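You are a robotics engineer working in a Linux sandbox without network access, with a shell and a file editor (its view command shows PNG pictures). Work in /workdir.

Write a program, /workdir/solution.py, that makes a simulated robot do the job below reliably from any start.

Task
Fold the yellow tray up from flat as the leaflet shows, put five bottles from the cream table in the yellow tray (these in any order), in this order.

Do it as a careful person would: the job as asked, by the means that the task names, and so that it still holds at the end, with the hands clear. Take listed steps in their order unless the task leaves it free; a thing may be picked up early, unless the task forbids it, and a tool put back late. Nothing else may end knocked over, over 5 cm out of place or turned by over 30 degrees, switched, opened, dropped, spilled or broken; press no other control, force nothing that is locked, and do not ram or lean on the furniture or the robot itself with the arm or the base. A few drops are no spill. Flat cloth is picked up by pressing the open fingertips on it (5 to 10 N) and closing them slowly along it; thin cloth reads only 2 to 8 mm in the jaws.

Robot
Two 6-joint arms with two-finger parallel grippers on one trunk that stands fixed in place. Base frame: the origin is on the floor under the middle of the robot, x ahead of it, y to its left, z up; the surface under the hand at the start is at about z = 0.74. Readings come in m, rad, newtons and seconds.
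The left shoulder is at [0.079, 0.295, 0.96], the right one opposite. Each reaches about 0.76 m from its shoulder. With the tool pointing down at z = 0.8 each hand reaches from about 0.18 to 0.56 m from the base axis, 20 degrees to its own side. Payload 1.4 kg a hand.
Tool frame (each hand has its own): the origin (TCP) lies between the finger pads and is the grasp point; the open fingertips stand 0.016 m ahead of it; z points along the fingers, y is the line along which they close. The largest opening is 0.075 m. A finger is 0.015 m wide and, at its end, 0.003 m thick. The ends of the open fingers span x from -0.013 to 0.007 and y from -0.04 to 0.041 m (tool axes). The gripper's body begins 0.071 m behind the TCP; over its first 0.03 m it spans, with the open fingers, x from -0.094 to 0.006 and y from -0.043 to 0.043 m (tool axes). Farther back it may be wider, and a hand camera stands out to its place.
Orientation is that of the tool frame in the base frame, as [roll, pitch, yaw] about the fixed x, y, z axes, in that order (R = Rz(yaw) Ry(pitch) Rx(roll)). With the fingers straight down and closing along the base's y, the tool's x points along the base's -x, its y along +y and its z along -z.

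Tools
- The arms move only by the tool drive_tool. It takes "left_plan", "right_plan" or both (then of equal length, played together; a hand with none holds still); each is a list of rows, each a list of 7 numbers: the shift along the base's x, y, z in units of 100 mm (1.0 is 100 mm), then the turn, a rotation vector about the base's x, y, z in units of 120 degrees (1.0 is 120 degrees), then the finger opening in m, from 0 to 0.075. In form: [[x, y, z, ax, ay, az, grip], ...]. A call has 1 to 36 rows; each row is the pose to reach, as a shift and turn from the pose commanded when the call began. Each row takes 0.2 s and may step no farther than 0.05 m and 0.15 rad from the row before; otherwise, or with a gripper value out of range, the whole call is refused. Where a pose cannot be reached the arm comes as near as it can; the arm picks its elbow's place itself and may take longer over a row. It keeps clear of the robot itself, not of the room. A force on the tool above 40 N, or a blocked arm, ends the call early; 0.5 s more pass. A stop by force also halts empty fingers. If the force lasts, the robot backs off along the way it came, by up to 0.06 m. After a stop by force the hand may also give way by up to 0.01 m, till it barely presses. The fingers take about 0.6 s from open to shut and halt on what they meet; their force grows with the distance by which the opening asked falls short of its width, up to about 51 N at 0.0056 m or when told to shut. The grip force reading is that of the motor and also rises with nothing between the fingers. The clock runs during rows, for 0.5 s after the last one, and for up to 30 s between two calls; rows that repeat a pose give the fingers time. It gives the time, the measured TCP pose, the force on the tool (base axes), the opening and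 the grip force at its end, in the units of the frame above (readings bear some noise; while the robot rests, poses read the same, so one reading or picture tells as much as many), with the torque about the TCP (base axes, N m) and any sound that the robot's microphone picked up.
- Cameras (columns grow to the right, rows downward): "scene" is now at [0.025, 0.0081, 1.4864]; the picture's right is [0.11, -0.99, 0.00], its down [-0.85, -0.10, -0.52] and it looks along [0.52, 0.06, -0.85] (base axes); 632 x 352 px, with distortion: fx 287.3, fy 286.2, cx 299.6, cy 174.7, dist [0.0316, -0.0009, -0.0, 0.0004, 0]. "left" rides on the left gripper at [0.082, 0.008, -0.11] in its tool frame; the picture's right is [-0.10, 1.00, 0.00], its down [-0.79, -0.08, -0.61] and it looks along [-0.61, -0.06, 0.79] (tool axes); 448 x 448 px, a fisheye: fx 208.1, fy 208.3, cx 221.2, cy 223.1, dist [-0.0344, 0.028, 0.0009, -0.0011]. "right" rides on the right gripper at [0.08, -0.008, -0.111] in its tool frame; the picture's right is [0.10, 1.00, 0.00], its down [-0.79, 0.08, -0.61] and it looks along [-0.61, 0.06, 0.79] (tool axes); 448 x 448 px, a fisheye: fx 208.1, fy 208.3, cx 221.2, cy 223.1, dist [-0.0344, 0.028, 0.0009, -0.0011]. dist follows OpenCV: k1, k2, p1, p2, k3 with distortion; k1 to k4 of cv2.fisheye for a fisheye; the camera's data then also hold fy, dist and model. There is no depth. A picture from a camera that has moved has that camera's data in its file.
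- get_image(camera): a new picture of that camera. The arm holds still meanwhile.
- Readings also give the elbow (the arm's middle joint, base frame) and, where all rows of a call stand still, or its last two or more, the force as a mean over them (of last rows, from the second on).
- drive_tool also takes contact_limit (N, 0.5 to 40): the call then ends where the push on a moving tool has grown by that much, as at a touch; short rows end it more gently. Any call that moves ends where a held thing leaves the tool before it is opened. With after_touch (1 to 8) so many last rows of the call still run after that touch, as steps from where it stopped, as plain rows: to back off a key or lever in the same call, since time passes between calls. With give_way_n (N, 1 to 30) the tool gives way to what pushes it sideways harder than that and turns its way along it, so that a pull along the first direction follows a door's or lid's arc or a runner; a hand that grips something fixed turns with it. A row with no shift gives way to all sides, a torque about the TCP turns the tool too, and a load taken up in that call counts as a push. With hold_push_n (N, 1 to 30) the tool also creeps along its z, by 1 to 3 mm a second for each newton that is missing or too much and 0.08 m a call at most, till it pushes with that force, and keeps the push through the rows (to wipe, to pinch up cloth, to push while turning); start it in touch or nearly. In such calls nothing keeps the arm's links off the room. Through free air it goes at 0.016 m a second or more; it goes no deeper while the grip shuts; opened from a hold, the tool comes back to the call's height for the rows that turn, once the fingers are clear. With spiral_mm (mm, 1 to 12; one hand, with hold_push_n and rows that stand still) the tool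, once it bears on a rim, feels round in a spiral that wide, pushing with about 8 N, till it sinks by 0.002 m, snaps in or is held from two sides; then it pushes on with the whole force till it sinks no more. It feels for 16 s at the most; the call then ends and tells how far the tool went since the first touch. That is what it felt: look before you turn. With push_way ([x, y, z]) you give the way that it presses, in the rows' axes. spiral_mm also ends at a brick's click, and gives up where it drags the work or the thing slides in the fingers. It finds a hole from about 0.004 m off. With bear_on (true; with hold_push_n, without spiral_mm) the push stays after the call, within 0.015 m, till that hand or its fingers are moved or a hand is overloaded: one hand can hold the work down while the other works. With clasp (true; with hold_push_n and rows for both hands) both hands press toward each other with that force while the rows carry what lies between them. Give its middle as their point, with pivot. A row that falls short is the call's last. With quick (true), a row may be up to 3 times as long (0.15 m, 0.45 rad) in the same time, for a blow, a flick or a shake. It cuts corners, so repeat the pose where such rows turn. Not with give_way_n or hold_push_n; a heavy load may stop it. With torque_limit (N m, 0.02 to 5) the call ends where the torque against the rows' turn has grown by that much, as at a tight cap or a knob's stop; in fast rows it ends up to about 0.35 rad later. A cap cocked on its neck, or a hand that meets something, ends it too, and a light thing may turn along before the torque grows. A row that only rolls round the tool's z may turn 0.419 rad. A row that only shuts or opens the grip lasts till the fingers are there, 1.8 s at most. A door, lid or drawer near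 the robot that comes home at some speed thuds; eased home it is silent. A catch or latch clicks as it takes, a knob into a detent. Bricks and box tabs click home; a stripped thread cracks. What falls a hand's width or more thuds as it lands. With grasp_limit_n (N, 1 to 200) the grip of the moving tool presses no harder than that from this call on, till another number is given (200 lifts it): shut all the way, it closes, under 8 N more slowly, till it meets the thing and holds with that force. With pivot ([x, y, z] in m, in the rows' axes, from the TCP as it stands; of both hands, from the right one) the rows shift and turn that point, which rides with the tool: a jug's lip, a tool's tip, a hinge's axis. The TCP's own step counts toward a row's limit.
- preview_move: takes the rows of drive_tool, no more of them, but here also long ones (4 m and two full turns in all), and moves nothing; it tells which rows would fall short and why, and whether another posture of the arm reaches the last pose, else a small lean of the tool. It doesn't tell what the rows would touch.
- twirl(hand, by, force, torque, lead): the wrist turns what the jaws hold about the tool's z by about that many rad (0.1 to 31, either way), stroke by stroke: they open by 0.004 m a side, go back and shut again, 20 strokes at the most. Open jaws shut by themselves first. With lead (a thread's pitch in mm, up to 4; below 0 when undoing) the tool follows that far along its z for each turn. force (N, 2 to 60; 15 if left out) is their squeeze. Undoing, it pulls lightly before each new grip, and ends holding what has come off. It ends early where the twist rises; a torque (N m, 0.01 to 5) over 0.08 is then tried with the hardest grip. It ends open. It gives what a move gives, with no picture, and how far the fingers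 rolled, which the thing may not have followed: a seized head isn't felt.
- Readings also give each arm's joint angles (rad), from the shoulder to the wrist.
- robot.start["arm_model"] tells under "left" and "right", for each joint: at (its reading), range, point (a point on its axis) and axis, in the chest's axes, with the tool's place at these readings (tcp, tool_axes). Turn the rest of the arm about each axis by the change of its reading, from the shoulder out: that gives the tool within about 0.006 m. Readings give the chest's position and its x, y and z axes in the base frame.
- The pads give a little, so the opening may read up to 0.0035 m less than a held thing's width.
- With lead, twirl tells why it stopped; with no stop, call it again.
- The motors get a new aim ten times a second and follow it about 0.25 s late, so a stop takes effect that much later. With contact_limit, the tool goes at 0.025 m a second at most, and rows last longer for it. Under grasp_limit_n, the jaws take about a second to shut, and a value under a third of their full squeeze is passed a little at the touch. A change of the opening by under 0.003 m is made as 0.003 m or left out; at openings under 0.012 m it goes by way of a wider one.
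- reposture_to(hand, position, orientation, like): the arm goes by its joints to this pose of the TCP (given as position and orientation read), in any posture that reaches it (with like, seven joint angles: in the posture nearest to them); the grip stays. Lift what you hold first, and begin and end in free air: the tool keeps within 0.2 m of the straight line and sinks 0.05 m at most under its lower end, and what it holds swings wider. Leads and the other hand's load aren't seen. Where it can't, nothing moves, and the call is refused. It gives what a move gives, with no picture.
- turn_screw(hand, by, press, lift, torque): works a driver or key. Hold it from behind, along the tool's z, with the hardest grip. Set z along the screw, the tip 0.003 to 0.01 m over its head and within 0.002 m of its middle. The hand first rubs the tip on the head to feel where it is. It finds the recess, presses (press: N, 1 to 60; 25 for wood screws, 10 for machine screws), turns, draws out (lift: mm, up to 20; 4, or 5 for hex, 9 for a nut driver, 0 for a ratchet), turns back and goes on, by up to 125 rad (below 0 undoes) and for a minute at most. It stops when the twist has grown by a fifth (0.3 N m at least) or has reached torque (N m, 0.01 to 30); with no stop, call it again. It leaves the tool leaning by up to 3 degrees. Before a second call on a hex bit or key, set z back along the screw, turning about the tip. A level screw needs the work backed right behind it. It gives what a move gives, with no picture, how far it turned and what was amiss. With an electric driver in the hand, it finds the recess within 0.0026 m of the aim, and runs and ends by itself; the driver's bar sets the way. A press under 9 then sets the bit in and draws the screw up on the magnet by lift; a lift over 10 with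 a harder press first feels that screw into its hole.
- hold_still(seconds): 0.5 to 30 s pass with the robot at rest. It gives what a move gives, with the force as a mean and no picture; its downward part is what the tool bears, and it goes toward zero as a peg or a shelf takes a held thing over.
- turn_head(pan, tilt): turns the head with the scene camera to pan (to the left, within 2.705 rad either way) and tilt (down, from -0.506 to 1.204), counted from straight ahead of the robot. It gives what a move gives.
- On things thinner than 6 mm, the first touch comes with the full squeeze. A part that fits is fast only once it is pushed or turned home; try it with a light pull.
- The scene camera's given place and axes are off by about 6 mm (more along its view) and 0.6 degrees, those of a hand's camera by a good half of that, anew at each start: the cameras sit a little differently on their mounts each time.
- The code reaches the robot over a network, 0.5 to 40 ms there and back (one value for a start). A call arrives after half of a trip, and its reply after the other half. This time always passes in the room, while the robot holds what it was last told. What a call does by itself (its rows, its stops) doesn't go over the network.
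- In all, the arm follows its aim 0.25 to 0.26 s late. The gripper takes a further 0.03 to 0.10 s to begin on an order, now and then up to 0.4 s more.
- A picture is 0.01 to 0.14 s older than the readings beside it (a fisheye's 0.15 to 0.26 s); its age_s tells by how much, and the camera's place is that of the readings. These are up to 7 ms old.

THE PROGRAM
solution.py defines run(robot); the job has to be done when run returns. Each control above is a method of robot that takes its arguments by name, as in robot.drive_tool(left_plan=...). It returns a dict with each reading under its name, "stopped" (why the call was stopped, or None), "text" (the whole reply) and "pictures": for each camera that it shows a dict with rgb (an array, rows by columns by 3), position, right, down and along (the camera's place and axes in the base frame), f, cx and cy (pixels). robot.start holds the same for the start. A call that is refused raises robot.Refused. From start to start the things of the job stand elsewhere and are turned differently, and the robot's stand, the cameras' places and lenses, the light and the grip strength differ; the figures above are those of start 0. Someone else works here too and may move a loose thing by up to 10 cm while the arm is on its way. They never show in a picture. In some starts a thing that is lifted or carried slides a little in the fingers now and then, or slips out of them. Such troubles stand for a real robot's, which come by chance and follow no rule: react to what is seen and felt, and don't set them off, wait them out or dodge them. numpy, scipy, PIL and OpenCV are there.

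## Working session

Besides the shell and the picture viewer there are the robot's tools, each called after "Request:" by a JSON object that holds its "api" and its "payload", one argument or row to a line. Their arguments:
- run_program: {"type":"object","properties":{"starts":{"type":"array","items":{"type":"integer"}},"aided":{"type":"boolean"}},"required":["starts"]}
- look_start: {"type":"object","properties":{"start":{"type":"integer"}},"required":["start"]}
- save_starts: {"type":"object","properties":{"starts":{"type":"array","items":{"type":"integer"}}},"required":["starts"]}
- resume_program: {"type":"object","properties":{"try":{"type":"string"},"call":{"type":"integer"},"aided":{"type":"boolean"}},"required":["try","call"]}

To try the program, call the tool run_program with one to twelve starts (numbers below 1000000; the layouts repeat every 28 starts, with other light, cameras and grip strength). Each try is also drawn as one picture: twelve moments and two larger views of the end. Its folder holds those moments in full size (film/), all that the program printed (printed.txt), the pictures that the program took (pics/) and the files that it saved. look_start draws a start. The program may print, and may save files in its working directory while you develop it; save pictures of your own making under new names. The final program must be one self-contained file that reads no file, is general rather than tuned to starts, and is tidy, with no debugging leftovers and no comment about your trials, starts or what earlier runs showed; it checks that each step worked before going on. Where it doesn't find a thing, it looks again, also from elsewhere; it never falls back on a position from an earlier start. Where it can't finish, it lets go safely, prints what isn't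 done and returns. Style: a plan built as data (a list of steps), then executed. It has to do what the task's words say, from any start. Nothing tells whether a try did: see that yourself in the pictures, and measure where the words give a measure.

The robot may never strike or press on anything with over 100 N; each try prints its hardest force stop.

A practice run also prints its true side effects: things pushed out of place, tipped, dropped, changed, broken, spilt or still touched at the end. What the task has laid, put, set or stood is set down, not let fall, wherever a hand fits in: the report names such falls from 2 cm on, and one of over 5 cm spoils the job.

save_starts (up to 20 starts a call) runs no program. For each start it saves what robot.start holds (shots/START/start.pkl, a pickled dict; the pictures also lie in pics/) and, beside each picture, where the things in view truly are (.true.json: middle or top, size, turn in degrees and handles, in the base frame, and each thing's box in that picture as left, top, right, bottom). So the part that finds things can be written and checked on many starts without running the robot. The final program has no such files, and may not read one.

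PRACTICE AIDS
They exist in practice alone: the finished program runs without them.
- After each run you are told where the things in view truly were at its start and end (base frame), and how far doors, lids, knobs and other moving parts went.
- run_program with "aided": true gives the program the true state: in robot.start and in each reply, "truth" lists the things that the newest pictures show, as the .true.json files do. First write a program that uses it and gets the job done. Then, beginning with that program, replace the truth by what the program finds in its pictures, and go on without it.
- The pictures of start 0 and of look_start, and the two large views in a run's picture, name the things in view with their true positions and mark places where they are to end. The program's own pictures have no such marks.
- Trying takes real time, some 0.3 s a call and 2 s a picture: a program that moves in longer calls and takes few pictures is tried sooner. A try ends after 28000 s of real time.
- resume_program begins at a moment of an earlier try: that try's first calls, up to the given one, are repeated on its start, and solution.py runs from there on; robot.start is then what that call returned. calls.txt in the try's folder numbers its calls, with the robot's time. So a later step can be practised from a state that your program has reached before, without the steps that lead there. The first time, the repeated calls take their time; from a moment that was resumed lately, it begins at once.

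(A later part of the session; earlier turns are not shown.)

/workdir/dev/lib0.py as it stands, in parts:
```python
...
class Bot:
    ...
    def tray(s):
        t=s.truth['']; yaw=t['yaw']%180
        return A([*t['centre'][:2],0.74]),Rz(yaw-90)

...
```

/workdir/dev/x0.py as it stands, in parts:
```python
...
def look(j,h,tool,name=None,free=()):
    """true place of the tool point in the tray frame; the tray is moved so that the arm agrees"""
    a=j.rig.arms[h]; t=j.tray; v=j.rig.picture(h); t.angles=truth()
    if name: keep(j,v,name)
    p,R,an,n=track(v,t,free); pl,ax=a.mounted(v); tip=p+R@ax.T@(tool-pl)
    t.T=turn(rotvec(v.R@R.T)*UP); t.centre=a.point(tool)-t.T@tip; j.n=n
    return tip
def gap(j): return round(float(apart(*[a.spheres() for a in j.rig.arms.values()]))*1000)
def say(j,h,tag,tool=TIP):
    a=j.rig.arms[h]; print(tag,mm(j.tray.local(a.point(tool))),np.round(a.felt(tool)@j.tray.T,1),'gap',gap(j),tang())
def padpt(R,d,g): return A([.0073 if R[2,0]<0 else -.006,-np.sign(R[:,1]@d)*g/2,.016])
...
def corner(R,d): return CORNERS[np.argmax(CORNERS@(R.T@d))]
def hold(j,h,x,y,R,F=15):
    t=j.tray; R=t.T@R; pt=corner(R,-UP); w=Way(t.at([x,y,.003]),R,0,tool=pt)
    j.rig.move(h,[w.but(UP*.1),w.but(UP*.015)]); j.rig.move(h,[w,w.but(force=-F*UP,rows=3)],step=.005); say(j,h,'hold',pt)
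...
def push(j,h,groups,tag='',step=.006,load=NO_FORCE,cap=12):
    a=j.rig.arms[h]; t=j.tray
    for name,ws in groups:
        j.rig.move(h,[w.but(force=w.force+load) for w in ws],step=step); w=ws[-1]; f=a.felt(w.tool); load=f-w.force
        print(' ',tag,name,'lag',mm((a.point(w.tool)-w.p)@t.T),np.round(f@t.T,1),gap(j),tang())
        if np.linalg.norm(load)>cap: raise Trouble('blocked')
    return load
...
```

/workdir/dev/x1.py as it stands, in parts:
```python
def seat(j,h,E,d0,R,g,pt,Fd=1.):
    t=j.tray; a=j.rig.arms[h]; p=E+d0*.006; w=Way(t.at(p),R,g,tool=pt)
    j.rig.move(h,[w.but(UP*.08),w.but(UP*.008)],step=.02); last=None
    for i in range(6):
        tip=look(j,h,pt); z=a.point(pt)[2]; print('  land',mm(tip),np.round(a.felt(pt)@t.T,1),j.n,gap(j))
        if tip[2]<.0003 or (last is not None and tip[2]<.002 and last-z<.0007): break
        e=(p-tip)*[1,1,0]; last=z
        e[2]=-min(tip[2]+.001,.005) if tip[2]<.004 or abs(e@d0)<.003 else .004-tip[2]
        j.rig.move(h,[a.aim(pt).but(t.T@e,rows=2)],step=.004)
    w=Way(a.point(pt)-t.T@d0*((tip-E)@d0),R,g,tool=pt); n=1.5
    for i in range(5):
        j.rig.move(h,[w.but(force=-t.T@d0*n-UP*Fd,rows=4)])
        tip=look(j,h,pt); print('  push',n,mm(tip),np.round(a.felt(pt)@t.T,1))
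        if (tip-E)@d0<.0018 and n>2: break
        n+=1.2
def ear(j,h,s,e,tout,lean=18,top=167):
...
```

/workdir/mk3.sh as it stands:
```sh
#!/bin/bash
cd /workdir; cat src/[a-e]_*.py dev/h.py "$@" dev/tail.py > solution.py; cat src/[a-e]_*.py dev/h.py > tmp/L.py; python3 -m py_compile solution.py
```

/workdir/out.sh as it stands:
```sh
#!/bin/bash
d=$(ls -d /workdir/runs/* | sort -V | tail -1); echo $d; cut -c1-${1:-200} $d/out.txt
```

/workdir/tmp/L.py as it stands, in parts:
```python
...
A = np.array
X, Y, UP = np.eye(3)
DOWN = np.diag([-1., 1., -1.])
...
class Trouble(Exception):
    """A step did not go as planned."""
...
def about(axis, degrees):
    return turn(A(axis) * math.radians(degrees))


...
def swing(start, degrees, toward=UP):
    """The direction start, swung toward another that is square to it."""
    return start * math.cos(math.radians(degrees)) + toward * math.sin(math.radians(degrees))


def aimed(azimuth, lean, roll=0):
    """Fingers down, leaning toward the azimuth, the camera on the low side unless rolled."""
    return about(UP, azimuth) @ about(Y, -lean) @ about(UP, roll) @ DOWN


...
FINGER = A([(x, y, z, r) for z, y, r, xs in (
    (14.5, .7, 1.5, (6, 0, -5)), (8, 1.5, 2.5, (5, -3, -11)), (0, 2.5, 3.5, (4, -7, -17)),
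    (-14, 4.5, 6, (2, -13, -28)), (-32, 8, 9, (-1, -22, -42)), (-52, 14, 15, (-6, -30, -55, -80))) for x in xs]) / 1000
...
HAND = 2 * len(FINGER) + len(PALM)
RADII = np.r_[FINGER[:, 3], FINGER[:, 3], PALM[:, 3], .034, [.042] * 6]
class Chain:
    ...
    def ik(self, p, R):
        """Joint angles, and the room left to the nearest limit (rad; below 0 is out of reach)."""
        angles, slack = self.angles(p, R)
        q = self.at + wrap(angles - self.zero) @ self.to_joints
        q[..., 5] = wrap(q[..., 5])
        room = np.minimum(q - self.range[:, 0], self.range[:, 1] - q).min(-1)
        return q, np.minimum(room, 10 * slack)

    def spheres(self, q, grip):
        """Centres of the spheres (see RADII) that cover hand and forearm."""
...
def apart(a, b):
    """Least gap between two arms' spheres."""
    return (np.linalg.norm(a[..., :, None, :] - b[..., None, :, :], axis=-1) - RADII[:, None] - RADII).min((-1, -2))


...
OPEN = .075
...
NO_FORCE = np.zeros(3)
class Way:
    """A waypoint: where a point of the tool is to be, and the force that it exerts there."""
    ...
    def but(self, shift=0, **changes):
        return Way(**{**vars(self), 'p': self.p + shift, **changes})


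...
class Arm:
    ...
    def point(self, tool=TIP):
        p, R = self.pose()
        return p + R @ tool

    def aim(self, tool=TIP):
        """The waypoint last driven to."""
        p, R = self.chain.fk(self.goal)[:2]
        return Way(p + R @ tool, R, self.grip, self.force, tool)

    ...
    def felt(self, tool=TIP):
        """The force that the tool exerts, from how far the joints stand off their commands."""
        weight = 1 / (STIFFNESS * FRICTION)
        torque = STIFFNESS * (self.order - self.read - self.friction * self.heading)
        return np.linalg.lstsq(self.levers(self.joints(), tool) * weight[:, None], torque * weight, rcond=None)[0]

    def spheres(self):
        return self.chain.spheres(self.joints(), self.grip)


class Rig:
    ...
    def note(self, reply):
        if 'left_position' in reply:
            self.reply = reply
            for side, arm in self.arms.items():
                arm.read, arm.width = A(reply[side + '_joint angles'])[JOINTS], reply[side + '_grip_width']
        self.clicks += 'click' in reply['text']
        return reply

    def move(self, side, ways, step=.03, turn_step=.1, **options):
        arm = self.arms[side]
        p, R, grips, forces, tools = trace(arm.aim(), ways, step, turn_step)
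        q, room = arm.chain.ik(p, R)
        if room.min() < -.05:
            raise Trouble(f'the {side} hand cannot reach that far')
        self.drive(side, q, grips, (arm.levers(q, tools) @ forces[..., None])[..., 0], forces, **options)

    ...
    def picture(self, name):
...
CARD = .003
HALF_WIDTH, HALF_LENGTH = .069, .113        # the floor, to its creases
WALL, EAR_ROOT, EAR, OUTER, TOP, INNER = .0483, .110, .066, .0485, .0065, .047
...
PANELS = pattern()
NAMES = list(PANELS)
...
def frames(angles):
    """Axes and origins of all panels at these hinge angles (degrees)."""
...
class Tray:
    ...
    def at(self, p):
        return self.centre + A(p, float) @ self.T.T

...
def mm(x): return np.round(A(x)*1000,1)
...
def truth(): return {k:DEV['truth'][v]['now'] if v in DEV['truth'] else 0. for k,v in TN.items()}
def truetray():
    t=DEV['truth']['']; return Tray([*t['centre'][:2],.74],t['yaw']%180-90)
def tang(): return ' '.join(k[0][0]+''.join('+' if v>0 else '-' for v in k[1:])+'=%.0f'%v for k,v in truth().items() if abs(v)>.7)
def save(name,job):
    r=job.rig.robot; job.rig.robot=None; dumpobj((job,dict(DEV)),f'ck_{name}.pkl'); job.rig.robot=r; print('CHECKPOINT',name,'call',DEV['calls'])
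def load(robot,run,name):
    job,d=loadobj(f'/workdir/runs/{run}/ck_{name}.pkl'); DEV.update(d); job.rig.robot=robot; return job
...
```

```bash
cd /workdir; cat > src/f_room.py <<'E'

# ---------------------------------------------------------------- room to move

BOUNDS = A([[[*outline.min(0), 0], [*outline.max(0), CARD]] for *_, outline in PANELS.values()])
FINGERS = 2 * len(FINGER)
BACK = np.r_[np.tile(.016 - FINGER[:, 2], 2), np.full(len(RADII) - FINGERS, .1)]    # how far behind the tips
BERTH = np.interp(BACK, [0, .03, .1], [0, .003, .012])


def box_distance(points, low, high):
    return np.linalg.norm(np.maximum(np.maximum(low - points, points - high), 0), axis=-1)


def panel_gaps(spheres, tray, angles):
    """Gap between each sphere and each panel."""
    R, t = frames(angles)
    local = np.einsum('...pi,pij->...pj', tray.local(spheres)[..., None, :] - t, R)
    return box_distance(local, BOUNDS[:, 0], BOUNDS[:, 1]) - (RADII + BERTH)[:, None]
E
sed -i 's/\[a-e\]_/[a-f]_/g' mk3.sh
cat >> dev/x0.py <<'E'
def margin(j,h,ways,states,other=None,ignore=()):
    a=j.rig.arms[h]; t=j.tray
    R=A([w.R for w in ways]); p=A([w.p-w.R@w.tool for w in ways]); q,room=a.chain.ik(p,R); S=a.chain.spheres(q,A([w.grip for w in ways]))
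    m=dict(reach=room.min()/10,table=(S[...,2]-.74-RADII-BERTH)[:,BACK>.02].min(),body=(box_distance(S,A([-1,-1,0]),A([.13,1,.92]))-RADII-.045)[:,:HAND+1].min())
    pg=np.min([panel_gaps(S,t,st) for st in states],0); pg[:,BACK<.02,0]=1
    for n in ignore: pg[:,:FINGERS,NAMES.index(n)]=1
    m['tray']=pg.min()
    if other is not None: m['arm']=apart(S[:,None],other[None]).min()-.02
    return m,S
def st(j,**k):
    an=truth()
    for n,v in k.items(): an[{'wp':('wall',1),'wm':('wall',-1)}[n]]=v
    return an
def best(f,cands,tag):
    res=sorted([(min(min(m.values()),.012)-c[0],i,m) for i,c in enumerate(cands) for m in [f(*c[1:])]],reverse=True); _,i,m=res[0]
    print(tag,cands[i][1:],{k:round(v*1000) for k,v in m.items()}); return cands[i][1:]
def pose(tout,lean,roll): return about(X,lean)@aimed(0,tout,roll)
def autohold(j,h,states,other,F):
    t=j.tray; sg=j.rig.arms[h].sign
    def f(v,u,tout,lean,roll):
        R=t.T@pose(tout,lean,roll); w=Way(t.at([v,u,.003]),R,0,tool=corner(R,-UP)); return margin(j,h,[w,w.but(UP*.03),w.but(UP*.08)],states,other)[0]
    c=best(f,[((abs(v)*.03+abs(u)*.02+abs(lean)*3e-5+abs(tout)*3e-5),v,u,tout,lean,roll) for v in(-.03,0,.03) for u in sg*A([-.02,.01,.04,.07]) for tout in(0,15,30) for lean in -sg*A([0,15,25,35]) for roll in(0,)],'holder')
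    hold(j,h,c[0],c[1],pose(*c[2:]),F)
E
python3 - <<'E'
s=open('/workdir/dev/x1.py').read()
s=s[:s.index('def run')]
a=s.index('    w=Way(a.point(pt)-t.T@d0'); b=s.index('def ear')
s=s[:a]+"""    return Way(a.point(pt)-t.T@d0*((tip-E)@d0),R,g,tool=pt)
def flick(j,h,E,d0,L,R,N=3,top=45):
    t=j.tray; a=j.rig.arms[h]; pt=padpt(R,-t.T@d0,OPEN)
    w=seat(j,h,E,d0,R,OPEN,pt); d=t.T@d0; H=w.p-d*L
    ws=[w.but(force=-d*N-UP,rows=4),w.but(force=-d*N,rows=3)]+[Way(H+swing(d,th)*L,R,None,-swing(d,th)*N,pt) for th in [.4,.8,1.2,1.6,2.2,3,5,9]+list(np.linspace(15,top,5))]
    j.rig.move(h,ws,step=.02); say(j,h,'flick',pt); w=ws[-1].but(force=NO_FORCE)
    j.rig.move(h,[w.but(UP*.005+d*.005,rows=2),w.but(UP*.01+d*.035)]); say(j,h,'  after',pt)
"""+s[b:]
open('/workdir/dev/x1.py','w').write(s)
E
cat > dev/x2.py <<'E'
def edgept(s,e,th,along):
    a=np.interp(along,[0,.04,.066],[.0465,.044,.0307]); return A([s*HALF_WIDTH,e*(EAR_ROOT),.0015])+swing(s*X,th)*a+swing(s*X,th+90)*along
def wallways(j,s,e,R,along=.045):
    t=j.tray; pt=A([.0007,0,.016])
    def wp(th): return Way(t.at(edgept(s,e,th,along)),t.T@R,0,tool=pt)
    return wp
def run(robot):
    j=load(robot,'045_start19','ears'); j.rig.picture('scene'); j.tray=t=truetray(); h='left'; s,e=1,1; a=j.rig.arms[h]
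    states=[st(j,wp=x,wm=y) for x in(0,30,60,94) for y in(0,45,90)]
    for x in states: x['ear',-1,1]=90
    def f(tout,lean,roll): wp=wallways(j,s,e,pose(tout,lean,roll)); return margin(j,h,[wp(th) for th in(0,30,60,94)],[st(j,wp=0)],ignore=[('ear',s,e)])[0]
    c=best(f,[(abs(tout)*1e-4+abs(lean)*1e-4,tout,lean,roll) for tout in(0,10,20,30) for lean in(0,-10) for roll in(90,-90)],'raiser')
    wp=wallways(j,s,e,pose(*c)); S=margin(j,h,[wp(th) for th in(0,30,60,94)],states)[1]
    autohold(j,'right',states,S,20)
    j.rig.move(h,[Way(t.at([-.08,.18,.14]),t.T@DOWN,OPEN)]); ear(j,'left',-1,1,0); save('ears',j)
    wp=wallways(j,s,e,pose(*c)); w=wp(0); j.rig.move(h,[a.aim().but(UP*.03,grip=0),w.but(t.T@X*.015+UP*.08),w.but(t.T@X*.012)]); print(mm(look(j,h,w.tool,'w0')),j.n)
    l=push(j,h,[(th,[wp(th)]) for th in(0,8,16,25,35,45,55,65,75,85,92,96,96)],'wall',cap=20); j.rig.note(robot.hold_still(seconds=20)); print(mm(look(j,h,w.tool,'w90')),j.n)
    push(j,h,[(th,[wp(th)]) for th in(85,70,55,45)],'back',load=l*.6,cap=20); j.rig.move(h,[wp(45).but(UP*.04)]); look(j,h,w.tool,'wup'); say(j,h,'done'); save('wall',j)
E
./mk3.sh dev/x0.py dev/x1.py dev/x2.py
```

```text
(no output)
```

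Request:
{"api": "resume_program", "payload": {
  "try": "045_start19",
  "call": 125,
  "aided": true
}}

```text
start 19: the program ran to its end; ended at 233 s after 44 calls; force stops 0; side effects: stall tray is still touched; picture: runs/046_start19/film.png
truly, at the start (base frame, m): yellow tray middle [0.431, 0.049, 0.741], turned 98.0 degrees; bottle middle [0.46, 0.326, 0.778], turned -20.0 degrees; yellow tray inside top [0.427, 0.049, 0.743], turned 98.0 degrees; bottle middle [0.596, 0.3, 0.778], turned 58.0 degrees; bottle middle [0.374, -0.218, 0.778], turned 150.0 degrees; bottle middle [0.341, 0.332, 0.778], turned -94.0 degrees; bottle middle [0.428, -0.296, 0.778], turned -58.0 degrees; yellow tray left back ear middle [0.359, -0.103, 0.741], turned to 0.0 degrees (shut 90.0, open 0.0); yellow tray right back ear middle [0.321, 0.176, 0.741], turned to 0.0 degrees (shut 90.0, open 0.0); yellow tray right wall top middle [0.408, 0.212, 0.741], turned to 0.0 degrees (shut 90.0, open 0.0); yellow tray right inner wall middle [0.405, 0.239, 0.741], turned to 0.0 degrees (shut 90.0, open 0.0); yellow tray right outer wall middle [0.412, 0.185, 0.741], turned to 0.0 degrees (shut 90.0, open 0.0); yellow tray back wall middle [0.338, 0.036, 0.741], turned to 0.0 degrees (shut 90.0, open 0.0); yellow tray left outer wall middle [0.449, -0.087, 0.741], turned to 0.0 degrees (shut 90.0, open 0.0); yellow tray left wall top middle [0.453, -0.114, 0.741], turned to 0.0 degrees (shut 90.0, open 0.0); yellow tray left inner wall middle [0.457, -0.141, 0.741], turned to 0.0 degrees (shut 90.0, open 0.0)
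truly, at the end (base frame, m): yellow tray middle [0.438, 0.057, 0.741], turned 99.0 degrees; bottle middle [0.46, 0.326, 0.778], turned -20.0 degrees; yellow tray inside top [0.434, 0.057, 0.743], turned 99.0 degrees; bottle middle [0.596, 0.3, 0.778], turned 58.0 degrees; bottle middle [0.374, -0.218, 0.778], turned 150.0 degrees; bottle middle [0.341, 0.332, 0.778], turned -94.0 degrees; yellow tray left outer wall middle [0.46, -0.078, 0.742], turned to 0.2 degrees (shut 90.0, open 0.0); yellow tray right front ear middle [0.51, 0.182, 0.772], turned to 87.8 degrees (shut 90.0, open 0.0); yellow tray left wall top middle [0.465, -0.105, 0.742], turned to -0.0 degrees (shut 90.0, open 0.0); yellow tray left front ear middle [0.546, -0.035, 0.772], turned to 91.4 degrees (shut 90.0, open 0.0); yellow tray left back ear middle [0.365, -0.067, 0.772], turned to 88.9 degrees (shut 90.0, open 0.0); yellow tray front wall middle [0.53, 0.073, 0.742], turned to 0.9 degrees (shut 90.0, open 0.0); yellow tray left inner wall middle [0.469, -0.132, 0.742], turned to -0.0 degrees (shut 90.0, open 0.0); yellow tray back wall middle [0.346, 0.042, 0.742], turned to 0.0 degrees (shut 90.0, open 0.0); yellow tray right outer wall middle [0.416, 0.193, 0.742], turned to 0.1 degrees (shut 90.0, open 0.0); yellow tray right wall top middle [0.411, 0.22, 0.742], turned to -0.0 degrees (shut 90.0, open 0.0)
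truly, parts that move: yellow tray left back ear turns from 90 (shut) to 0 (open) degrees: 0 at the start, 0 to 168.7 on the way, 88.9 at the end; yellow tray right back ear turns from 90 (shut) to 0 (open) degrees: 0 at the start, 0 to 169.7 on the way, 90.4 at the end; yellow tray right wall top turns from 90 (shut) to 0 (open) degrees: 0 at the start, 0 to 0 on the way, -0 at the end; yellow tray right inner wall turns from 90 (shut) to 0 (open) degrees: 0 at the start, 0 to 0 on the way, -0 at the end; yellow tray right outer wall turns from 90 (shut) to 0 (open) degrees: 0 at the start, 0 to 0.1 on the way, 0.1 at the end; yellow tray back wall turns from 90 (shut) to 0 (open) degrees: 0 at the start, 0 to 0.1 on the way, 0 at the end; yellow tray left outer wall turns from 90 (shut) to 0 (open) degrees: 0 at the start, 0 to 0.4 on the way, 0.2 at the end; yellow tray left wall top turns from 90 (shut) to 0 (open) degrees: 0 at the start, 0 to 0 on the way, -0 at the end
```

```bash
cd /workdir; ./out.sh
```

```text
/workdir/runs/046_start19
raiser (0, 0, -90) {'reach': 26, 'table': 61, 'body': 221, 'tray': 37}
holder (0, np.float64(-0.07), 15, np.int64(0), 0) {'reach': 51, 'table': 24, 'body': 143, 'tray': 2, 'arm': 11}
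hold [ -2.3 -70.4   1.4] [  0.1  -0.  -20.4] gap 292 e++=92 e+-=92 e--=89
  land [-88.3 181.7  10. ] [ 0.  -0.2  1. ] 100 113
  land [-92.  182.6   1.4] [-0.1 -0.4  0.2] 101 115
  land [-92.2 182.8   1.4] [-0.3 -0.6 -3.2] 101 114
flick [-95.9 156.   47.2] [ 0.4 -1.9 -0.6] gap 92 e++=92 e-+=49 e+-=92 e--=89
  after [-91.9 192.3  57.2] [-0.1 -0.1  0.4] gap 129 e++=92 e-+=20 e+-=92 e--=89
   up lag [-2.1  4.7 -2.2] [ 0.1 -0.9 -0. ] [0. 0. 0.] 65 e++=92 e-+=133 e+-=92 e--=89
  ear 145 lag [-1.9  4.5 -2. ] [ 0.1 -0.7  0.5] 55 e++=92 e-+=149 e+-=92 e--=89
  ear 157 lag [ 1.6 -0.2  0.3] [-0.1 -0.7  0.8] 46 e++=92 e-+=161 e+-=92 e--=89
  ear 167 lag [ 1.8 -1.8  1.4] [-0.2 -0.4  1.5] 42 e++=92 e-+=170 e+-=92 e--=89
  ear 167 lag [ 2.3 -2.6  1.7] [-0.3 -0.2  1.8] 41 e++=92 e-+=170 e+-=92 e--=89
done [-89.  111.5 113.2] [ 0.1 -0.   0.6] gap 108 e++=92 e-+=90 e+-=92 e--=89
CHECKPOINT ears call 146
[118.7 109.5  37.9] 117
  wall 0 lag [ 2.4  0.4 -4. ] [-0.6 -0.1  1. ] 45 w+=1 e++=92 e-+=90 e+-=92 e--=89
  wall 8 lag [ 2.3 -1.3  1.7] [-0.9 -0.   0.9] 46 w+=2 e++=90 e-+=90 e+-=92 e--=89
  wall 16 lag [3.7 0.7 2.8] [-1.5 -0.3  1.1] 48 w+=3 e++=89 e-+=90 e+-=92 e--=89
  wall 25 lag [ 5.9 -3.   6.2] [-1.9  0.1 -0.9] 42 w+=5 e++=90 e-+=90 e+-=92 e--=89
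  wall 35 lag [ 1.8 -0.4  2.4] [-2.3  0.1 -1.5] 41 w+=2 e++=90 e-+=90 e+-=92 e--=89
  wall 45 lag [-17.    6.8  -8.3] [-0.9 -1.   2.4] 48 w+=1 e++=88 e-+=90 e+-=92 e--=89
  wall 55 lag [-2.3 -3.3  4.8] [-0.3 -0.3 -0.2] 39 w+=1 e++=88 e-+=90 e+-=92 e--=89
  wall 65 lag [-1.7  0.  -1.9] [-0.3 -0.4  1. ] 44 w+=1 e++=88 e-+=90 e+-=92 e--=89
  wall 75 lag [-0.5 -1.9  1.1] [-0.1 -0.  -0.3] 43 w+=1 e++=88 e-+=90 e+-=92 e--=89
  wall 85 lag [-1.4  0.6 -2. ] [-0.2 -0.2  1.2] 40 w+=1 e++=88 e-+=90 e+-=92 e--=89
  wall 92 lag [-0.1 -0.2  0.3] [ 0.  -0.1  0.1] 37 w+=1 e++=88 e-+=90 e+-=92 e--=89
  wall 96 lag [ 0.2 -1.6 -0. ] [ 0.   0.1 -0.3] 35 w+=1 e++=88 e-+=90 e+-=92 e--=89
  wall 96 lag [-0.7 -0.9 -1.5] [-0.1  0.2  0.6] 35 w+=1 e++=88 e-+=90 e+-=92 e--=89
[ 20.1 109.1  38.8] 132
  back 85 lag [ 0.4 -0.   3.8] [ 0.2  0.2 -1.8] 40 w+=1 e++=88 e-+=90 e+-=91 e--=89
  back 70 lag [-1.5  1.9 -4.3] [-0.  -0.1  0. ] 44 w+=1 e++=88 e-+=90 e+-=91 e--=89
  back 55 lag [ 0.8 -0.1 -0.6] [ 0.2 -0.  -1.9] 44 w+=1 e++=88 e-+=90 e+-=91 e--=89
  back 45 lag [ 0.5  2.7 -5.3] [-0.4 -0.5  0.4] 47 w+=1 e++=88 e-+=90 e+-=91 e--=89
done [ 70.6 112.4 104. ] [-0.2 -0.2 -0.3] gap 35 w+=1 e++=88 e-+=90 e+-=91 e--=89
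CHECKPOINT wall call 169
cpu 3 s
```

```bash
cd /workdir; cat >> dev/x1.py <<'E'
def pivot(j,h,s,e,t0,t1,lean=0,grip=14,wait=20):
    t=j.tray; a=j.rig.arms[h]; H=A([s*HALF_WIDTH,e*EAR_ROOT,.0015]); d=s*X; tool=A([0,0,.016]); r=math.hypot(.018,.05); ph=math.degrees(math.atan2(.05,.018))
    def wp(th,g=0,F=0): return Way(t.at(H+swing(d,th+ph)*r),t.T@pose(t0+(t1-t0)*th/95,lean,0),g,t.T@swing(d,th+ph+90)*F,tool)
    th0=truth()['wall',s]; w=wp(th0,.035); j.rig.move(h,[a.aim().but(UP*.03),w.but(UP*.07),w.but(UP*.025)]); print(mm(look(j,h,tool,f'p{s}')),j.n)
    j.rig.move(h,[wp(th0,.035)],step=.008); tip=look(j,h,tool); print(mm(tip),mm(t.local(wp(th0).p)))
    j.rig.move(h,[wp(th0).but(rows=2),wp(th0).but(rows=5)],grasp_limit_n=grip); print('w',a.width,j.rig.reply[h+'_gripper_force'])
    F=0
    for th in (8,16,25,35,45,55,65,75,85,92,96,96,-1,85,72,60,54):
        if th<0: j.rig.note(j.rig.robot.hold_still(seconds=wait)); print(mm(look(j,h,tool,f'p90{s}')),j.n); F*=.7; continue
        w=wp(th,0,F); j.rig.move(h,[w.but(rows=2)],step=.005); f=a.felt(tool)@t.T; F=f@swing(d,th+ph+90); x=t.local(a.point(tool))-H
        print(' ',th,'th %.1f r %.1f'%(math.degrees(math.atan2(x[2],x@d))-ph,1000*(np.hypot(x[0],x[2])-r)),np.round(f,1),'F %.1f'%F,gap(j),tang())
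        if abs(F)>16: raise Trouble('F')
    w=Way(a.point(tool),a.pose()[1],.03,tool=tool,rows=3); j.rig.move(h,[w.but(grip=0),w,w.but(UP*.05)],grasp_limit_n=200); look(j,h,tool,f'pup{s}'); say(j,h,'done')
E
cat > dev/x2.py <<'E'
def run(robot):
    j=load(robot,'046_start19','ears'); t=j.tray; h='left'
    pivot(j,h,-1,1,12,-10); save('near',j)
    pivot(j,h,1,1,5,25); j.rig.picture('scene'); save('walls',j)
E
./mk3.sh dev/x0.py dev/x1.py dev/x2.py
```

```text
(no output)
```

Request:
{"api": "resume_program", "payload": {
  "try": "046_start19",
  "call": 146,
  "aided": true
}}

```text
start 19: the program ran to its end; ended at 281 s after 51 calls; force stops 0; side effects: stall tray is still touched; picture: runs/047_start19/film.png
truly, at the start (base frame, m): yellow tray middle [0.431, 0.049, 0.741], turned 98.0 degrees; bottle middle [0.46, 0.326, 0.778], turned -20.0 degrees; yellow tray inside top [0.427, 0.049, 0.743], turned 98.0 degrees; bottle middle [0.596, 0.3, 0.778], turned 58.0 degrees; bottle middle [0.374, -0.218, 0.778], turned 150.0 degrees; bottle middle [0.341, 0.332, 0.778], turned -94.0 degrees; bottle middle [0.428, -0.296, 0.778], turned -58.0 degrees; yellow tray left back ear middle [0.359, -0.103, 0.741], turned to 0.0 degrees (shut 90.0, open 0.0); yellow tray right back ear middle [0.321, 0.176, 0.741], turned to 0.0 degrees (shut 90.0, open 0.0); yellow tray right wall top middle [0.408, 0.212, 0.741], turned to 0.0 degrees (shut 90.0, open 0.0); yellow tray right inner wall middle [0.405, 0.239, 0.741], turned to 0.0 degrees (shut 90.0, open 0.0); yellow tray right outer wall middle [0.412, 0.185, 0.741], turned to 0.0 degrees (shut 90.0, open 0.0); yellow tray back wall middle [0.338, 0.036, 0.741], turned to 0.0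 degrees (shut 90.0, open 0.0); yellow tray left outer wall middle [0.449, -0.087, 0.741], turned to 0.0 degrees (shut 90.0, open 0.0); yellow tray left wall top middle [0.453, -0.114, 0.741], turned to 0.0 degrees (shut 90.0, open 0.0); yellow tray left inner wall middle [0.457, -0.141, 0.741], turned to 0.0 degrees (shut 90.0, open 0.0)
truly, at the end (base frame, m): yellow tray middle [0.44, 0.059, 0.741], turned 99.0 degrees; bottle middle [0.46, 0.326, 0.778], turned -20.0 degrees; yellow tray inside top [0.436, 0.059, 0.743], turned 99.0 degrees; bottle middle [0.596, 0.3, 0.778], turned 58.0 degrees; bottle middle [0.374, -0.218, 0.778], turned 150.0 degrees; bottle middle [0.341, 0.332, 0.778], turned -94.0 degrees; yellow tray left outer wall middle [0.461, -0.077, 0.742], turned to 0.2 degrees (shut 90.0, open 0.0); yellow tray left back ear middle [0.396, -0.059, 0.779], turned to 88.8 degrees (shut 90.0, open 0.0); yellow tray left front ear middle [0.521, -0.039, 0.779], turned to 91.3 degrees (shut 90.0, open 0.0); yellow tray right front ear middle [0.488, 0.181, 0.779], turned to 84.8 degrees (shut 90.0, open 0.0); yellow tray left wall top middle [0.465, -0.104, 0.742], turned to -0.0 degrees (shut 90.0, open 0.0); yellow tray right back ear middle [0.363, 0.158, 0.779], turned to 90.3 degrees (shut 90.0, open 0.0); yellow tray right outer wall middle [0.419, 0.195, 0.742], turned to 0.1 degrees (shut 90.0, open 0.0); yellow tray front wall middle [0.526, 0.072, 0.758], turned to 42.0 degrees (shut 90.0, open 0.0); yellow tray back wall middle [0.356, 0.046, 0.76], turned to 48.8 degrees (shut 90.0, open 0.0); yellow tray left inner wall middle [0.469, -0.13, 0.742], turned to -0.0 degrees (shut 90.0, open 0.0)
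truly, parts that move: yellow tray left back ear turns from 90 (shut) to 0 (open) degrees: 0 at the start, 0 to 89 on the way, 88.8 at the end; yellow tray right back ear turns from 90 (shut) to 0 (open) degrees: 0 at the start, 0 to 169.7 on the way, 90.3 at the end; yellow tray right wall top turns from 90 (shut) to 0 (open) degrees: 0 at the start, 0 to 0 on the way, -0 at the end; yellow tray right inner wall turns from 90 (shut) to 0 (open) degrees: 0 at the start, 0 to 0 on the way, -0 at the end; yellow tray right outer wall turns from 90 (shut) to 0 (open) degrees: 0 at the start, 0 to 0.1 on the way, 0.1 at the end; yellow tray back wall turns from 90 (shut) to 0 (open) degrees: 0 at the start, 0 to 84.7 on the way, 48.8 at the end; yellow tray left outer wall turns from 90 (shut) to 0 (open) degrees: 0 at the start, 0 to 0.2 on the way, 0.2 at the end; yellow tray left wall top turns from 90 (shut) to 0 (open) degrees: 0 at the start, 0 to 0 on the way, -0 at the end
```

```bash
cd /workdir; ./out.sh 130
```

```text
/workdir/runs/047_start19
[-90.1 109.9  74.6] 124
[-87.4 109.2  48. ] [-86.9 110.   51.5]
w 0.006 0.0
  8 th -0.3 r 2.5 [ 1.2  0.  -0.4] F 1.1 95 w-=4 e++=92 e-+=90 e+-=92 e--=89
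  16 th 2.9 r 2.4 [2.7 0.3 0.9] F 2.8 94 w-=6 e++=92 e-+=90 e+-=92 e--=89
  25 th 7.7 r 1.7 [5.  0.2 0.4] F 4.9 92 w-=10 e++=92 e-+=90 e+-=92 e--=89
  35 th 20.7 r 0.2 [ 6.3 -0.7 -2.9] F 6.9 88 w-=10 e++=92 e-+=90 e+-=92 e--=89
  45 th 28.5 r 0.5 [ 7.8 -1.  -6.2] F 9.7 84 w-=19 e++=92 e-+=90 e+-=91 e--=89
  55 th 52.1 r 3.2 [ 7.8 -1.2 -9.2] F 11.7 83 w-=38 e++=92 e-+=90 e+-=91 e--=89
  65 th 79.0 r 8.9 [ 6.2 -1.  -6.1] F 8.7 85 w-=63 e++=92 e-+=89 e+-=91 e--=89
  75 th 85.9 r 9.8 [ 3.2 -1.2 -6.4] F 7.1 86 w-=70 e++=92 e-+=88 e+-=91 e--=89
  85 th 90.5 r 8.7 [ 1.6 -1.  -6.9] F 6.9 89 w-=75 e++=92 e-+=88 e+-=91 e--=89
  92 th 96.7 r 8.9 [ 0.8 -1.  -6.6] F 6.6 92 w-=81 e++=92 e-+=88 e+-=91 e--=89
  96 th 100.2 r 8.7 [ 0.3 -0.9 -6.7] F 6.6 91 w-=84 e++=92 e-+=88 e+-=91 e--=89
  96 th 100.3 r 9.1 [ 0.2 -1.  -7. ] F 6.8 92 w-=84 e++=92 e-+=88 e+-=91 e--=89
[-13.6 113.1  15.4] 74
  85 th 94.4 r 4.8 [ 1.  -0.5 -3.4] F 3.5 87 w-=83 e++=92 e-+=91 e+-=91 e--=89
  72 th 87.1 r 5.1 [ 0.5 -0.7  1. ] F -0.5 82 w-=77 e++=92 e-+=90 e+-=91 e--=89
  60 th 66.0 r 2.9 [-1.3 -0.9  0.3] F -1.2 80 w-=58 e++=92 e-+=91 e+-=91 e--=89
  54 th 59.5 r 1.8 [-1.8 -0.8  0.8] F -2.0 80 w-=53 e++=92 e-+=91 e+-=91 e--=89
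done [-31.8 111.8  91.8] [-0.2 -0.2 -0.5] gap 83 w-=49 e++=92 e-+=90 e+-=91 e--=89
CHECKPOINT near call 171
[ 86.6 114.3  76.9] 92
[ 85.8 111.1  51.7] [ 86.7 110.   51.6]
w 0.0102 0.1
  8 th 5.1 r -1.4 [-0.4 -0.7 -0. ] F 0.4 91 w+=3 w-=49 e++=91 e-+=90 e+-=91 e--=89
  16 th 8.1 r -1.7 [-1.2 -0.8 -1.3] F 1.1 91 w+=5 w-=49 e++=91 e-+=90 e+-=91 e--=89
  25 th 13.0 r -1.7 [-3.  -0.7  2.3] F 2.8 92 w+=9 w-=49 e++=91 e-+=90 e+-=91 e--=89
  35 th 21.1 r -2.8 [-4.5 -0.9 -0.1] F 4.4 93 w+=11 w-=49 e++=91 e-+=90 e+-=91 e--=89
  45 th 31.2 r -2.1 [-5.7 -1.1 -1.3] F 5.7 94 w+=14 w-=49 e++=91 e-+=90 e+-=91 e--=89
  55 th 35.9 r -1.1 [-6.5 -1.3 -4.1] F 7.6 93 w+=17 w-=49 e++=91 e-+=90 e+-=91 e--=89
  65 th 41.7 r -1.0 [-6.7 -1.6 -8.1] F 10.4 87 w+=21 w-=49 e++=92 e-+=90 e+-=91 e--=89
  75 th 51.8 r -0.2 [ -5.7  -1.8 -13.9] F 14.7 85 w+=21 w-=49 e++=91 e-+=90 e+-=91 e--=89
  85 th 106.1 r 25.8 [-5.9  0.8 -5.4] F 7.4 81 w+=21 w-=49 e++=87 e-+=90 e+-=91 e--=89
  92 th 108.2 r 22.8 [-1.2  0.3 -2.7] F 2.9 82 w+=21 w-=49 e++=87 e-+=90 e+-=91 e--=89
  96 th 108.0 r 21.8 [ 1.4 -0.  -1.1] F 0.8 82 w+=21 w-=49 e++=88 e-+=90 e+-=91 e--=89
  96 th 106.7 r 20.5 [ 2.  -0.1  0.5] F -1.0 82 w+=21 w-=49 e++=88 e-+=90 e+-=91 e--=89
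[10.9 90.6 13.1] 25
  85 th 84.9 r 3.3 [ 2.1  1.5 -2.5] F 1.4 105 w+=21 w-=49 e++=79 e-+=90 e+-=91 e--=89
  72 th 79.9 r 5.6 [ 0.3  2.  -0.4] F 0.2 105 w+=21 w-=49 e++=80 e-+=90 e+-=91 e--=89
  60 th 75.1 r 5.4 [0.6 2.5 4.4] F -3.3 104 w+=21 w-=49 e++=80 e-+=90 e+-=91 e--=89
  54 th 52.6 r -1.7 [2.6 2.3 2.4] F -3.5 105 w+=21 w-=49 e++=84 e-+=90 e+-=91 e--=89
done [ 32.8 112.5  90.1] [0.1 0.6 0.6] gap 95 w+=42 w-=49 e++=85 e-+=90 e+-=91 e--=89
CHECKPOINT walls call 197
cpu 1 s
```

```bash
cd /workdir; cat >> dev/x1.py <<'E'
def edge_angle(p,s):
    x,z=s*p[0]-HALF_WIDTH,p[2]-.0015; al=np.linspace(0,.08,81); a=np.interp(al,[0,.04,.066,.08],[.0465,.044,.0307,.0235])
    along=np.interp(math.hypot(x,z),np.hypot(al,a)[8:],al[8:]); return math.degrees(math.atan2(z,x)-math.atan2(along,np.interp(along,al,a))),along
def edgept(s,e,th,along):
    a=np.interp(along,[0,.04,.066],[.0465,.044,.0307]); return A([s*HALF_WIDTH,e*(EAR_ROOT),.0015])+swing(s*X,th)*a+swing(s*X,th+90)*along
def press(j,h,s,e,R,wait=20,along=.036):
    t=j.tray; a=j.rig.arms[h]; pt=A([.0007,0,.016]); d=s*X
    def wp(th,F=0): return Way(t.at(edgept(s,e,th,along)),t.T@R,0,-t.T@swing(d,th)*F,pt)
    th=truth()['wall',s]; w=wp(th); j.rig.move(h,[a.aim().but(UP*.03,grip=0),w.but(t.T@d*.018+UP*.08),w.but(t.T@d*.015)]); print(mm(look(j,h,pt,f'w0{s}')),j.n)
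    j.rig.move(h,[wp(th).but(t.T@d*.005)]); F=0
    for i in range(30):
        w=wp(min(th+10,97),F+.5); j.rig.move(h,[w.but(rows=2)],step=.005); f=a.felt(pt)@t.T; p=t.local(a.point(pt)); th,al=edge_angle(p,s); F=max(0,-f@swing(d,th))
        print('  th %.1f al %.1f u %.1f F %.1f'%(th,al*1000,p[1]*1000,F),np.round(f,1),gap(j),tang())
        if th>92 or F>18: break
    j.rig.note(j.rig.robot.hold_still(seconds=wait)); print(mm(look(j,h,pt,f'w90{s}')),j.n)
    j.rig.move(h,[wp(90,F*.6),wp(75,F*.3),wp(60),wp(50),wp(50).but(UP*.04)]); look(j,h,pt,f'wup{s}'); say(j,h,'done')
E
cat > dev/x2.py <<'E'
def run(robot):
    j=load(robot,'046_start19','ears'); t=j.tray; h='left'
    press(j,h,-1,1,pose(0,0,-90)); save('near',j)
    press(j,h,1,1,pose(0,0,-90)); j.rig.picture('scene'); save('walls',j)
E
./mk3.sh dev/x0.py dev/x1.py dev/x2.py
```

```text
(no output)
```

Request:
{"api": "resume_program", "payload": {
  "try": "046_start19",
  "call": 146,
  "aided": true
}}

```text
start 19: the program ran to its end; ended at 228 s after 16 calls; force stops 0; side effects: stall tray is still touched; picture: runs/048_start19/film.png
truly, at the start (base frame, m): yellow tray middle [0.431, 0.049, 0.741], turned 98.0 degrees; bottle middle [0.46, 0.326, 0.778], turned -20.0 degrees; yellow tray inside top [0.427, 0.049, 0.743], turned 98.0 degrees; bottle middle [0.596, 0.3, 0.778], turned 58.0 degrees; bottle middle [0.374, -0.218, 0.778], turned 150.0 degrees; bottle middle [0.341, 0.332, 0.778], turned -94.0 degrees; bottle middle [0.428, -0.296, 0.778], turned -58.0 degrees; yellow tray left back ear middle [0.359, -0.103, 0.741], turned to 0.0 degrees (shut 90.0, open 0.0); yellow tray right back ear middle [0.321, 0.176, 0.741], turned to 0.0 degrees (shut 90.0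, open 0.0); yellow tray right wall top middle [0.408, 0.212, 0.741], turned to 0.0 degrees (shut 90.0, open 0.0); yellow tray right inner wall middle [0.405, 0.239, 0.741], turned to 0.0 degrees (shut 90.0, open 0.0); yellow tray right outer wall middle [0.412, 0.185, 0.741], turned to 0.0 degrees (shut 90.0, open 0.0); yellow tray back wall middle [0.338, 0.036, 0.741], turned to 0.0 degrees (shut 90.0, open 0.0); yellow tray left outer wall middle [0.449, -0.087, 0.741], turned to 0.0 degrees (shut 90.0, open 0.0); yellow tray left wall top middle [0.453, -0.114, 0.741], turned to 0.0 degrees (shut 90.0, open 0.0); yellow tray left inner wall middle [0.457, -0.141, 0.741], turned to 0.0 degrees (shut 90.0, open 0.0)
truly, at the end (base frame, m): yellow tray middle [0.443, 0.058, 0.741], turned 97.0 degrees; bottle middle [0.46, 0.326, 0.778], turned -20.0 degrees; yellow tray inside top [0.439, 0.058, 0.743], turned 97.0 degrees; bottle middle [0.596, 0.3, 0.778], turned 58.0 degrees; bottle middle [0.374, -0.218, 0.778], turned 150.0 degrees; bottle middle [0.341, 0.332, 0.778], turned -94.0 degrees; yellow tray left outer wall middle [0.459, -0.078, 0.742], turned to 0.2 degrees (shut 90.0, open 0.0); yellow tray right back ear middle [0.337, 0.161, 0.772], turned to 80.2 degrees (shut 90.0, open 0.0); yellow tray left wall top middle [0.463, -0.105, 0.742], turned to -0.0 degrees (shut 90.0, open 0.0); yellow tray left front ear middle [0.547, -0.039, 0.772], turned to 91.4 degrees (shut 90.0, open 0.0); yellow tray left back ear middle [0.365, -0.062, 0.772], turned to 88.8 degrees (shut 90.0, open 0.0); yellow tray front wall middle [0.535, 0.07, 0.742], turned to 0.4 degrees (shut 90.0, open 0.0); yellow tray left inner wall middle [0.466, -0.132, 0.742], turned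 to -0.0 degrees (shut 90.0, open 0.0); yellow tray back wall middle [0.35, 0.047, 0.742], turned to 0.1 degrees (shut 90.0, open 0.0); yellow tray right outer wall middle [0.426, 0.195, 0.742], turned to 0.4 degrees (shut 90.0, open 0.0); yellow tray right wall top middle [0.422, 0.222, 0.742], turned to -0.0 degrees (shut 90.0, open 0.0)
truly, parts that move: yellow tray left back ear turns from 90 (shut) to 0 (open) degrees: 0 at the start, 0 to 89 on the way, 88.8 at the end; yellow tray right back ear turns from 90 (shut) to 0 (open) degrees: 0 at the start, 0 to 90.4 on the way, 80.2 at the end; yellow tray right wall top turns from 90 (shut) to 0 (open) degrees: 0 at the start, 0 to 0 on the way, -0 at the end; yellow tray right inner wall turns from 90 (shut) to 0 (open) degrees: 0 at the start, 0 to 0 on the way, -0 at the end; yellow tray right outer wall turns from 90 (shut) to 0 (open) degrees: 0 at the start, 0 to 0.5 on the way, 0.4 at the end; yellow tray back wall turns from 90 (shut) to 0 (open) degrees: 0 at the start, 0 to 6.8 on the way, 0.1 at the end; yellow tray left outer wall turns from 90 (shut) to 0 (open) degrees: 0 at the start, 0 to 0.2 on the way, 0.2 at the end; yellow tray left wall top turns from 90 (shut) to 0 (open) degrees: 0 at the start, 0 to 0 on the way, -0 at the end
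```

```bash
cd /workdir; ./out.sh 90
```

```text
/workdir/runs/048_start19
[-129.6  112.6   34.5] 133
  th 1.3 al 38.8 u 116.8 F 0.8 [ 0.9 -0.8  1.2] 62 w-=5 e++=92 e-+=85 e+-=92 e--=89
  th 3.2 al 38.4 u 115.9 F 1.7 [ 1.7 -0.7  0.3] 62 w-=6 e++=92 e-+=85 e+-=92 e--=89
  th 3.5 al 39.2 u 116.5 F 2.7 [ 2.7 -0.7  0.4] 62 w-=6 e++=92 e-+=85 e+-=92 e--=89
  th 5.7 al 38.5 u 115.4 F 3.6 [ 3.6 -0.5 -0.9] 61 w-=6 e++=92 e-+=85 e+-=92 e--=89
  th 8.1 al 37.8 u 115.5 F 4.5 [ 4.4 -0.6 -0.9] 62 w-=7 e++=92 e-+=85 e+-=92 e--=89
  th 15.5 al 34.5 u 114.3 F 4.8 [ 4.7 -0.5 -0.8] 61 w-=7 e++=92 e-+=83 e+-=91 e--=89
  th 55.9 al 28.3 u 103.2 F 2.2 [ 1.5 -0.1 -1.7] 51 e++=92 e-+=80 e+-=91 e--=89
  th 74.5 al 35.6 u 111.2 F 1.7 [-0.3 -0.6 -1.9] 46 e++=92 e-+=80 e+-=91 e--=89
  th 93.4 al 28.4 u 114.0 F 0.0 [-0.5 -0.8  0.7] 44 e++=92 e-+=80 e+-=91 e--=89
[-42.1 109.4  42.7] 145
done [-70.6 107.6  97.6] [-0.6 -0.5  0.8] gap 51 e++=92 e-+=80 e+-=91 e--=89
CHECKPOINT near call 162
Traceback (most recent call last):
  File "solution.py", line 823, in run
    try: _run(Spy(robot))
         ~~~~^^^^^^^^^^^^
  File "solution.py", line 818, in run
    press(j,h,1,1,pose(0,0,-90)); j.rig.picture('scene'); save('walls',j)
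    ~~~~~^^^^^^^^^^^^^^^^^^^^^^^
  File "solution.py", line 807, in press
    th=truth()['wall',s]; w=wp(th); j.rig.move(h,[a.aim().but(UP*.03,grip=0),w.but(t.T@d*.
                                    ~~~~~~~~~~^^^^^^^^^^^^^^^^^^^^^^^^^^^^^^^^^^^^^^^^^^^^
  File "solution.py", line 325, in move
    raise Trouble(f'the {side} hand cannot reach that far')
<run_path>.Trouble: the left hand cannot reach that far

cpu 0 s
```

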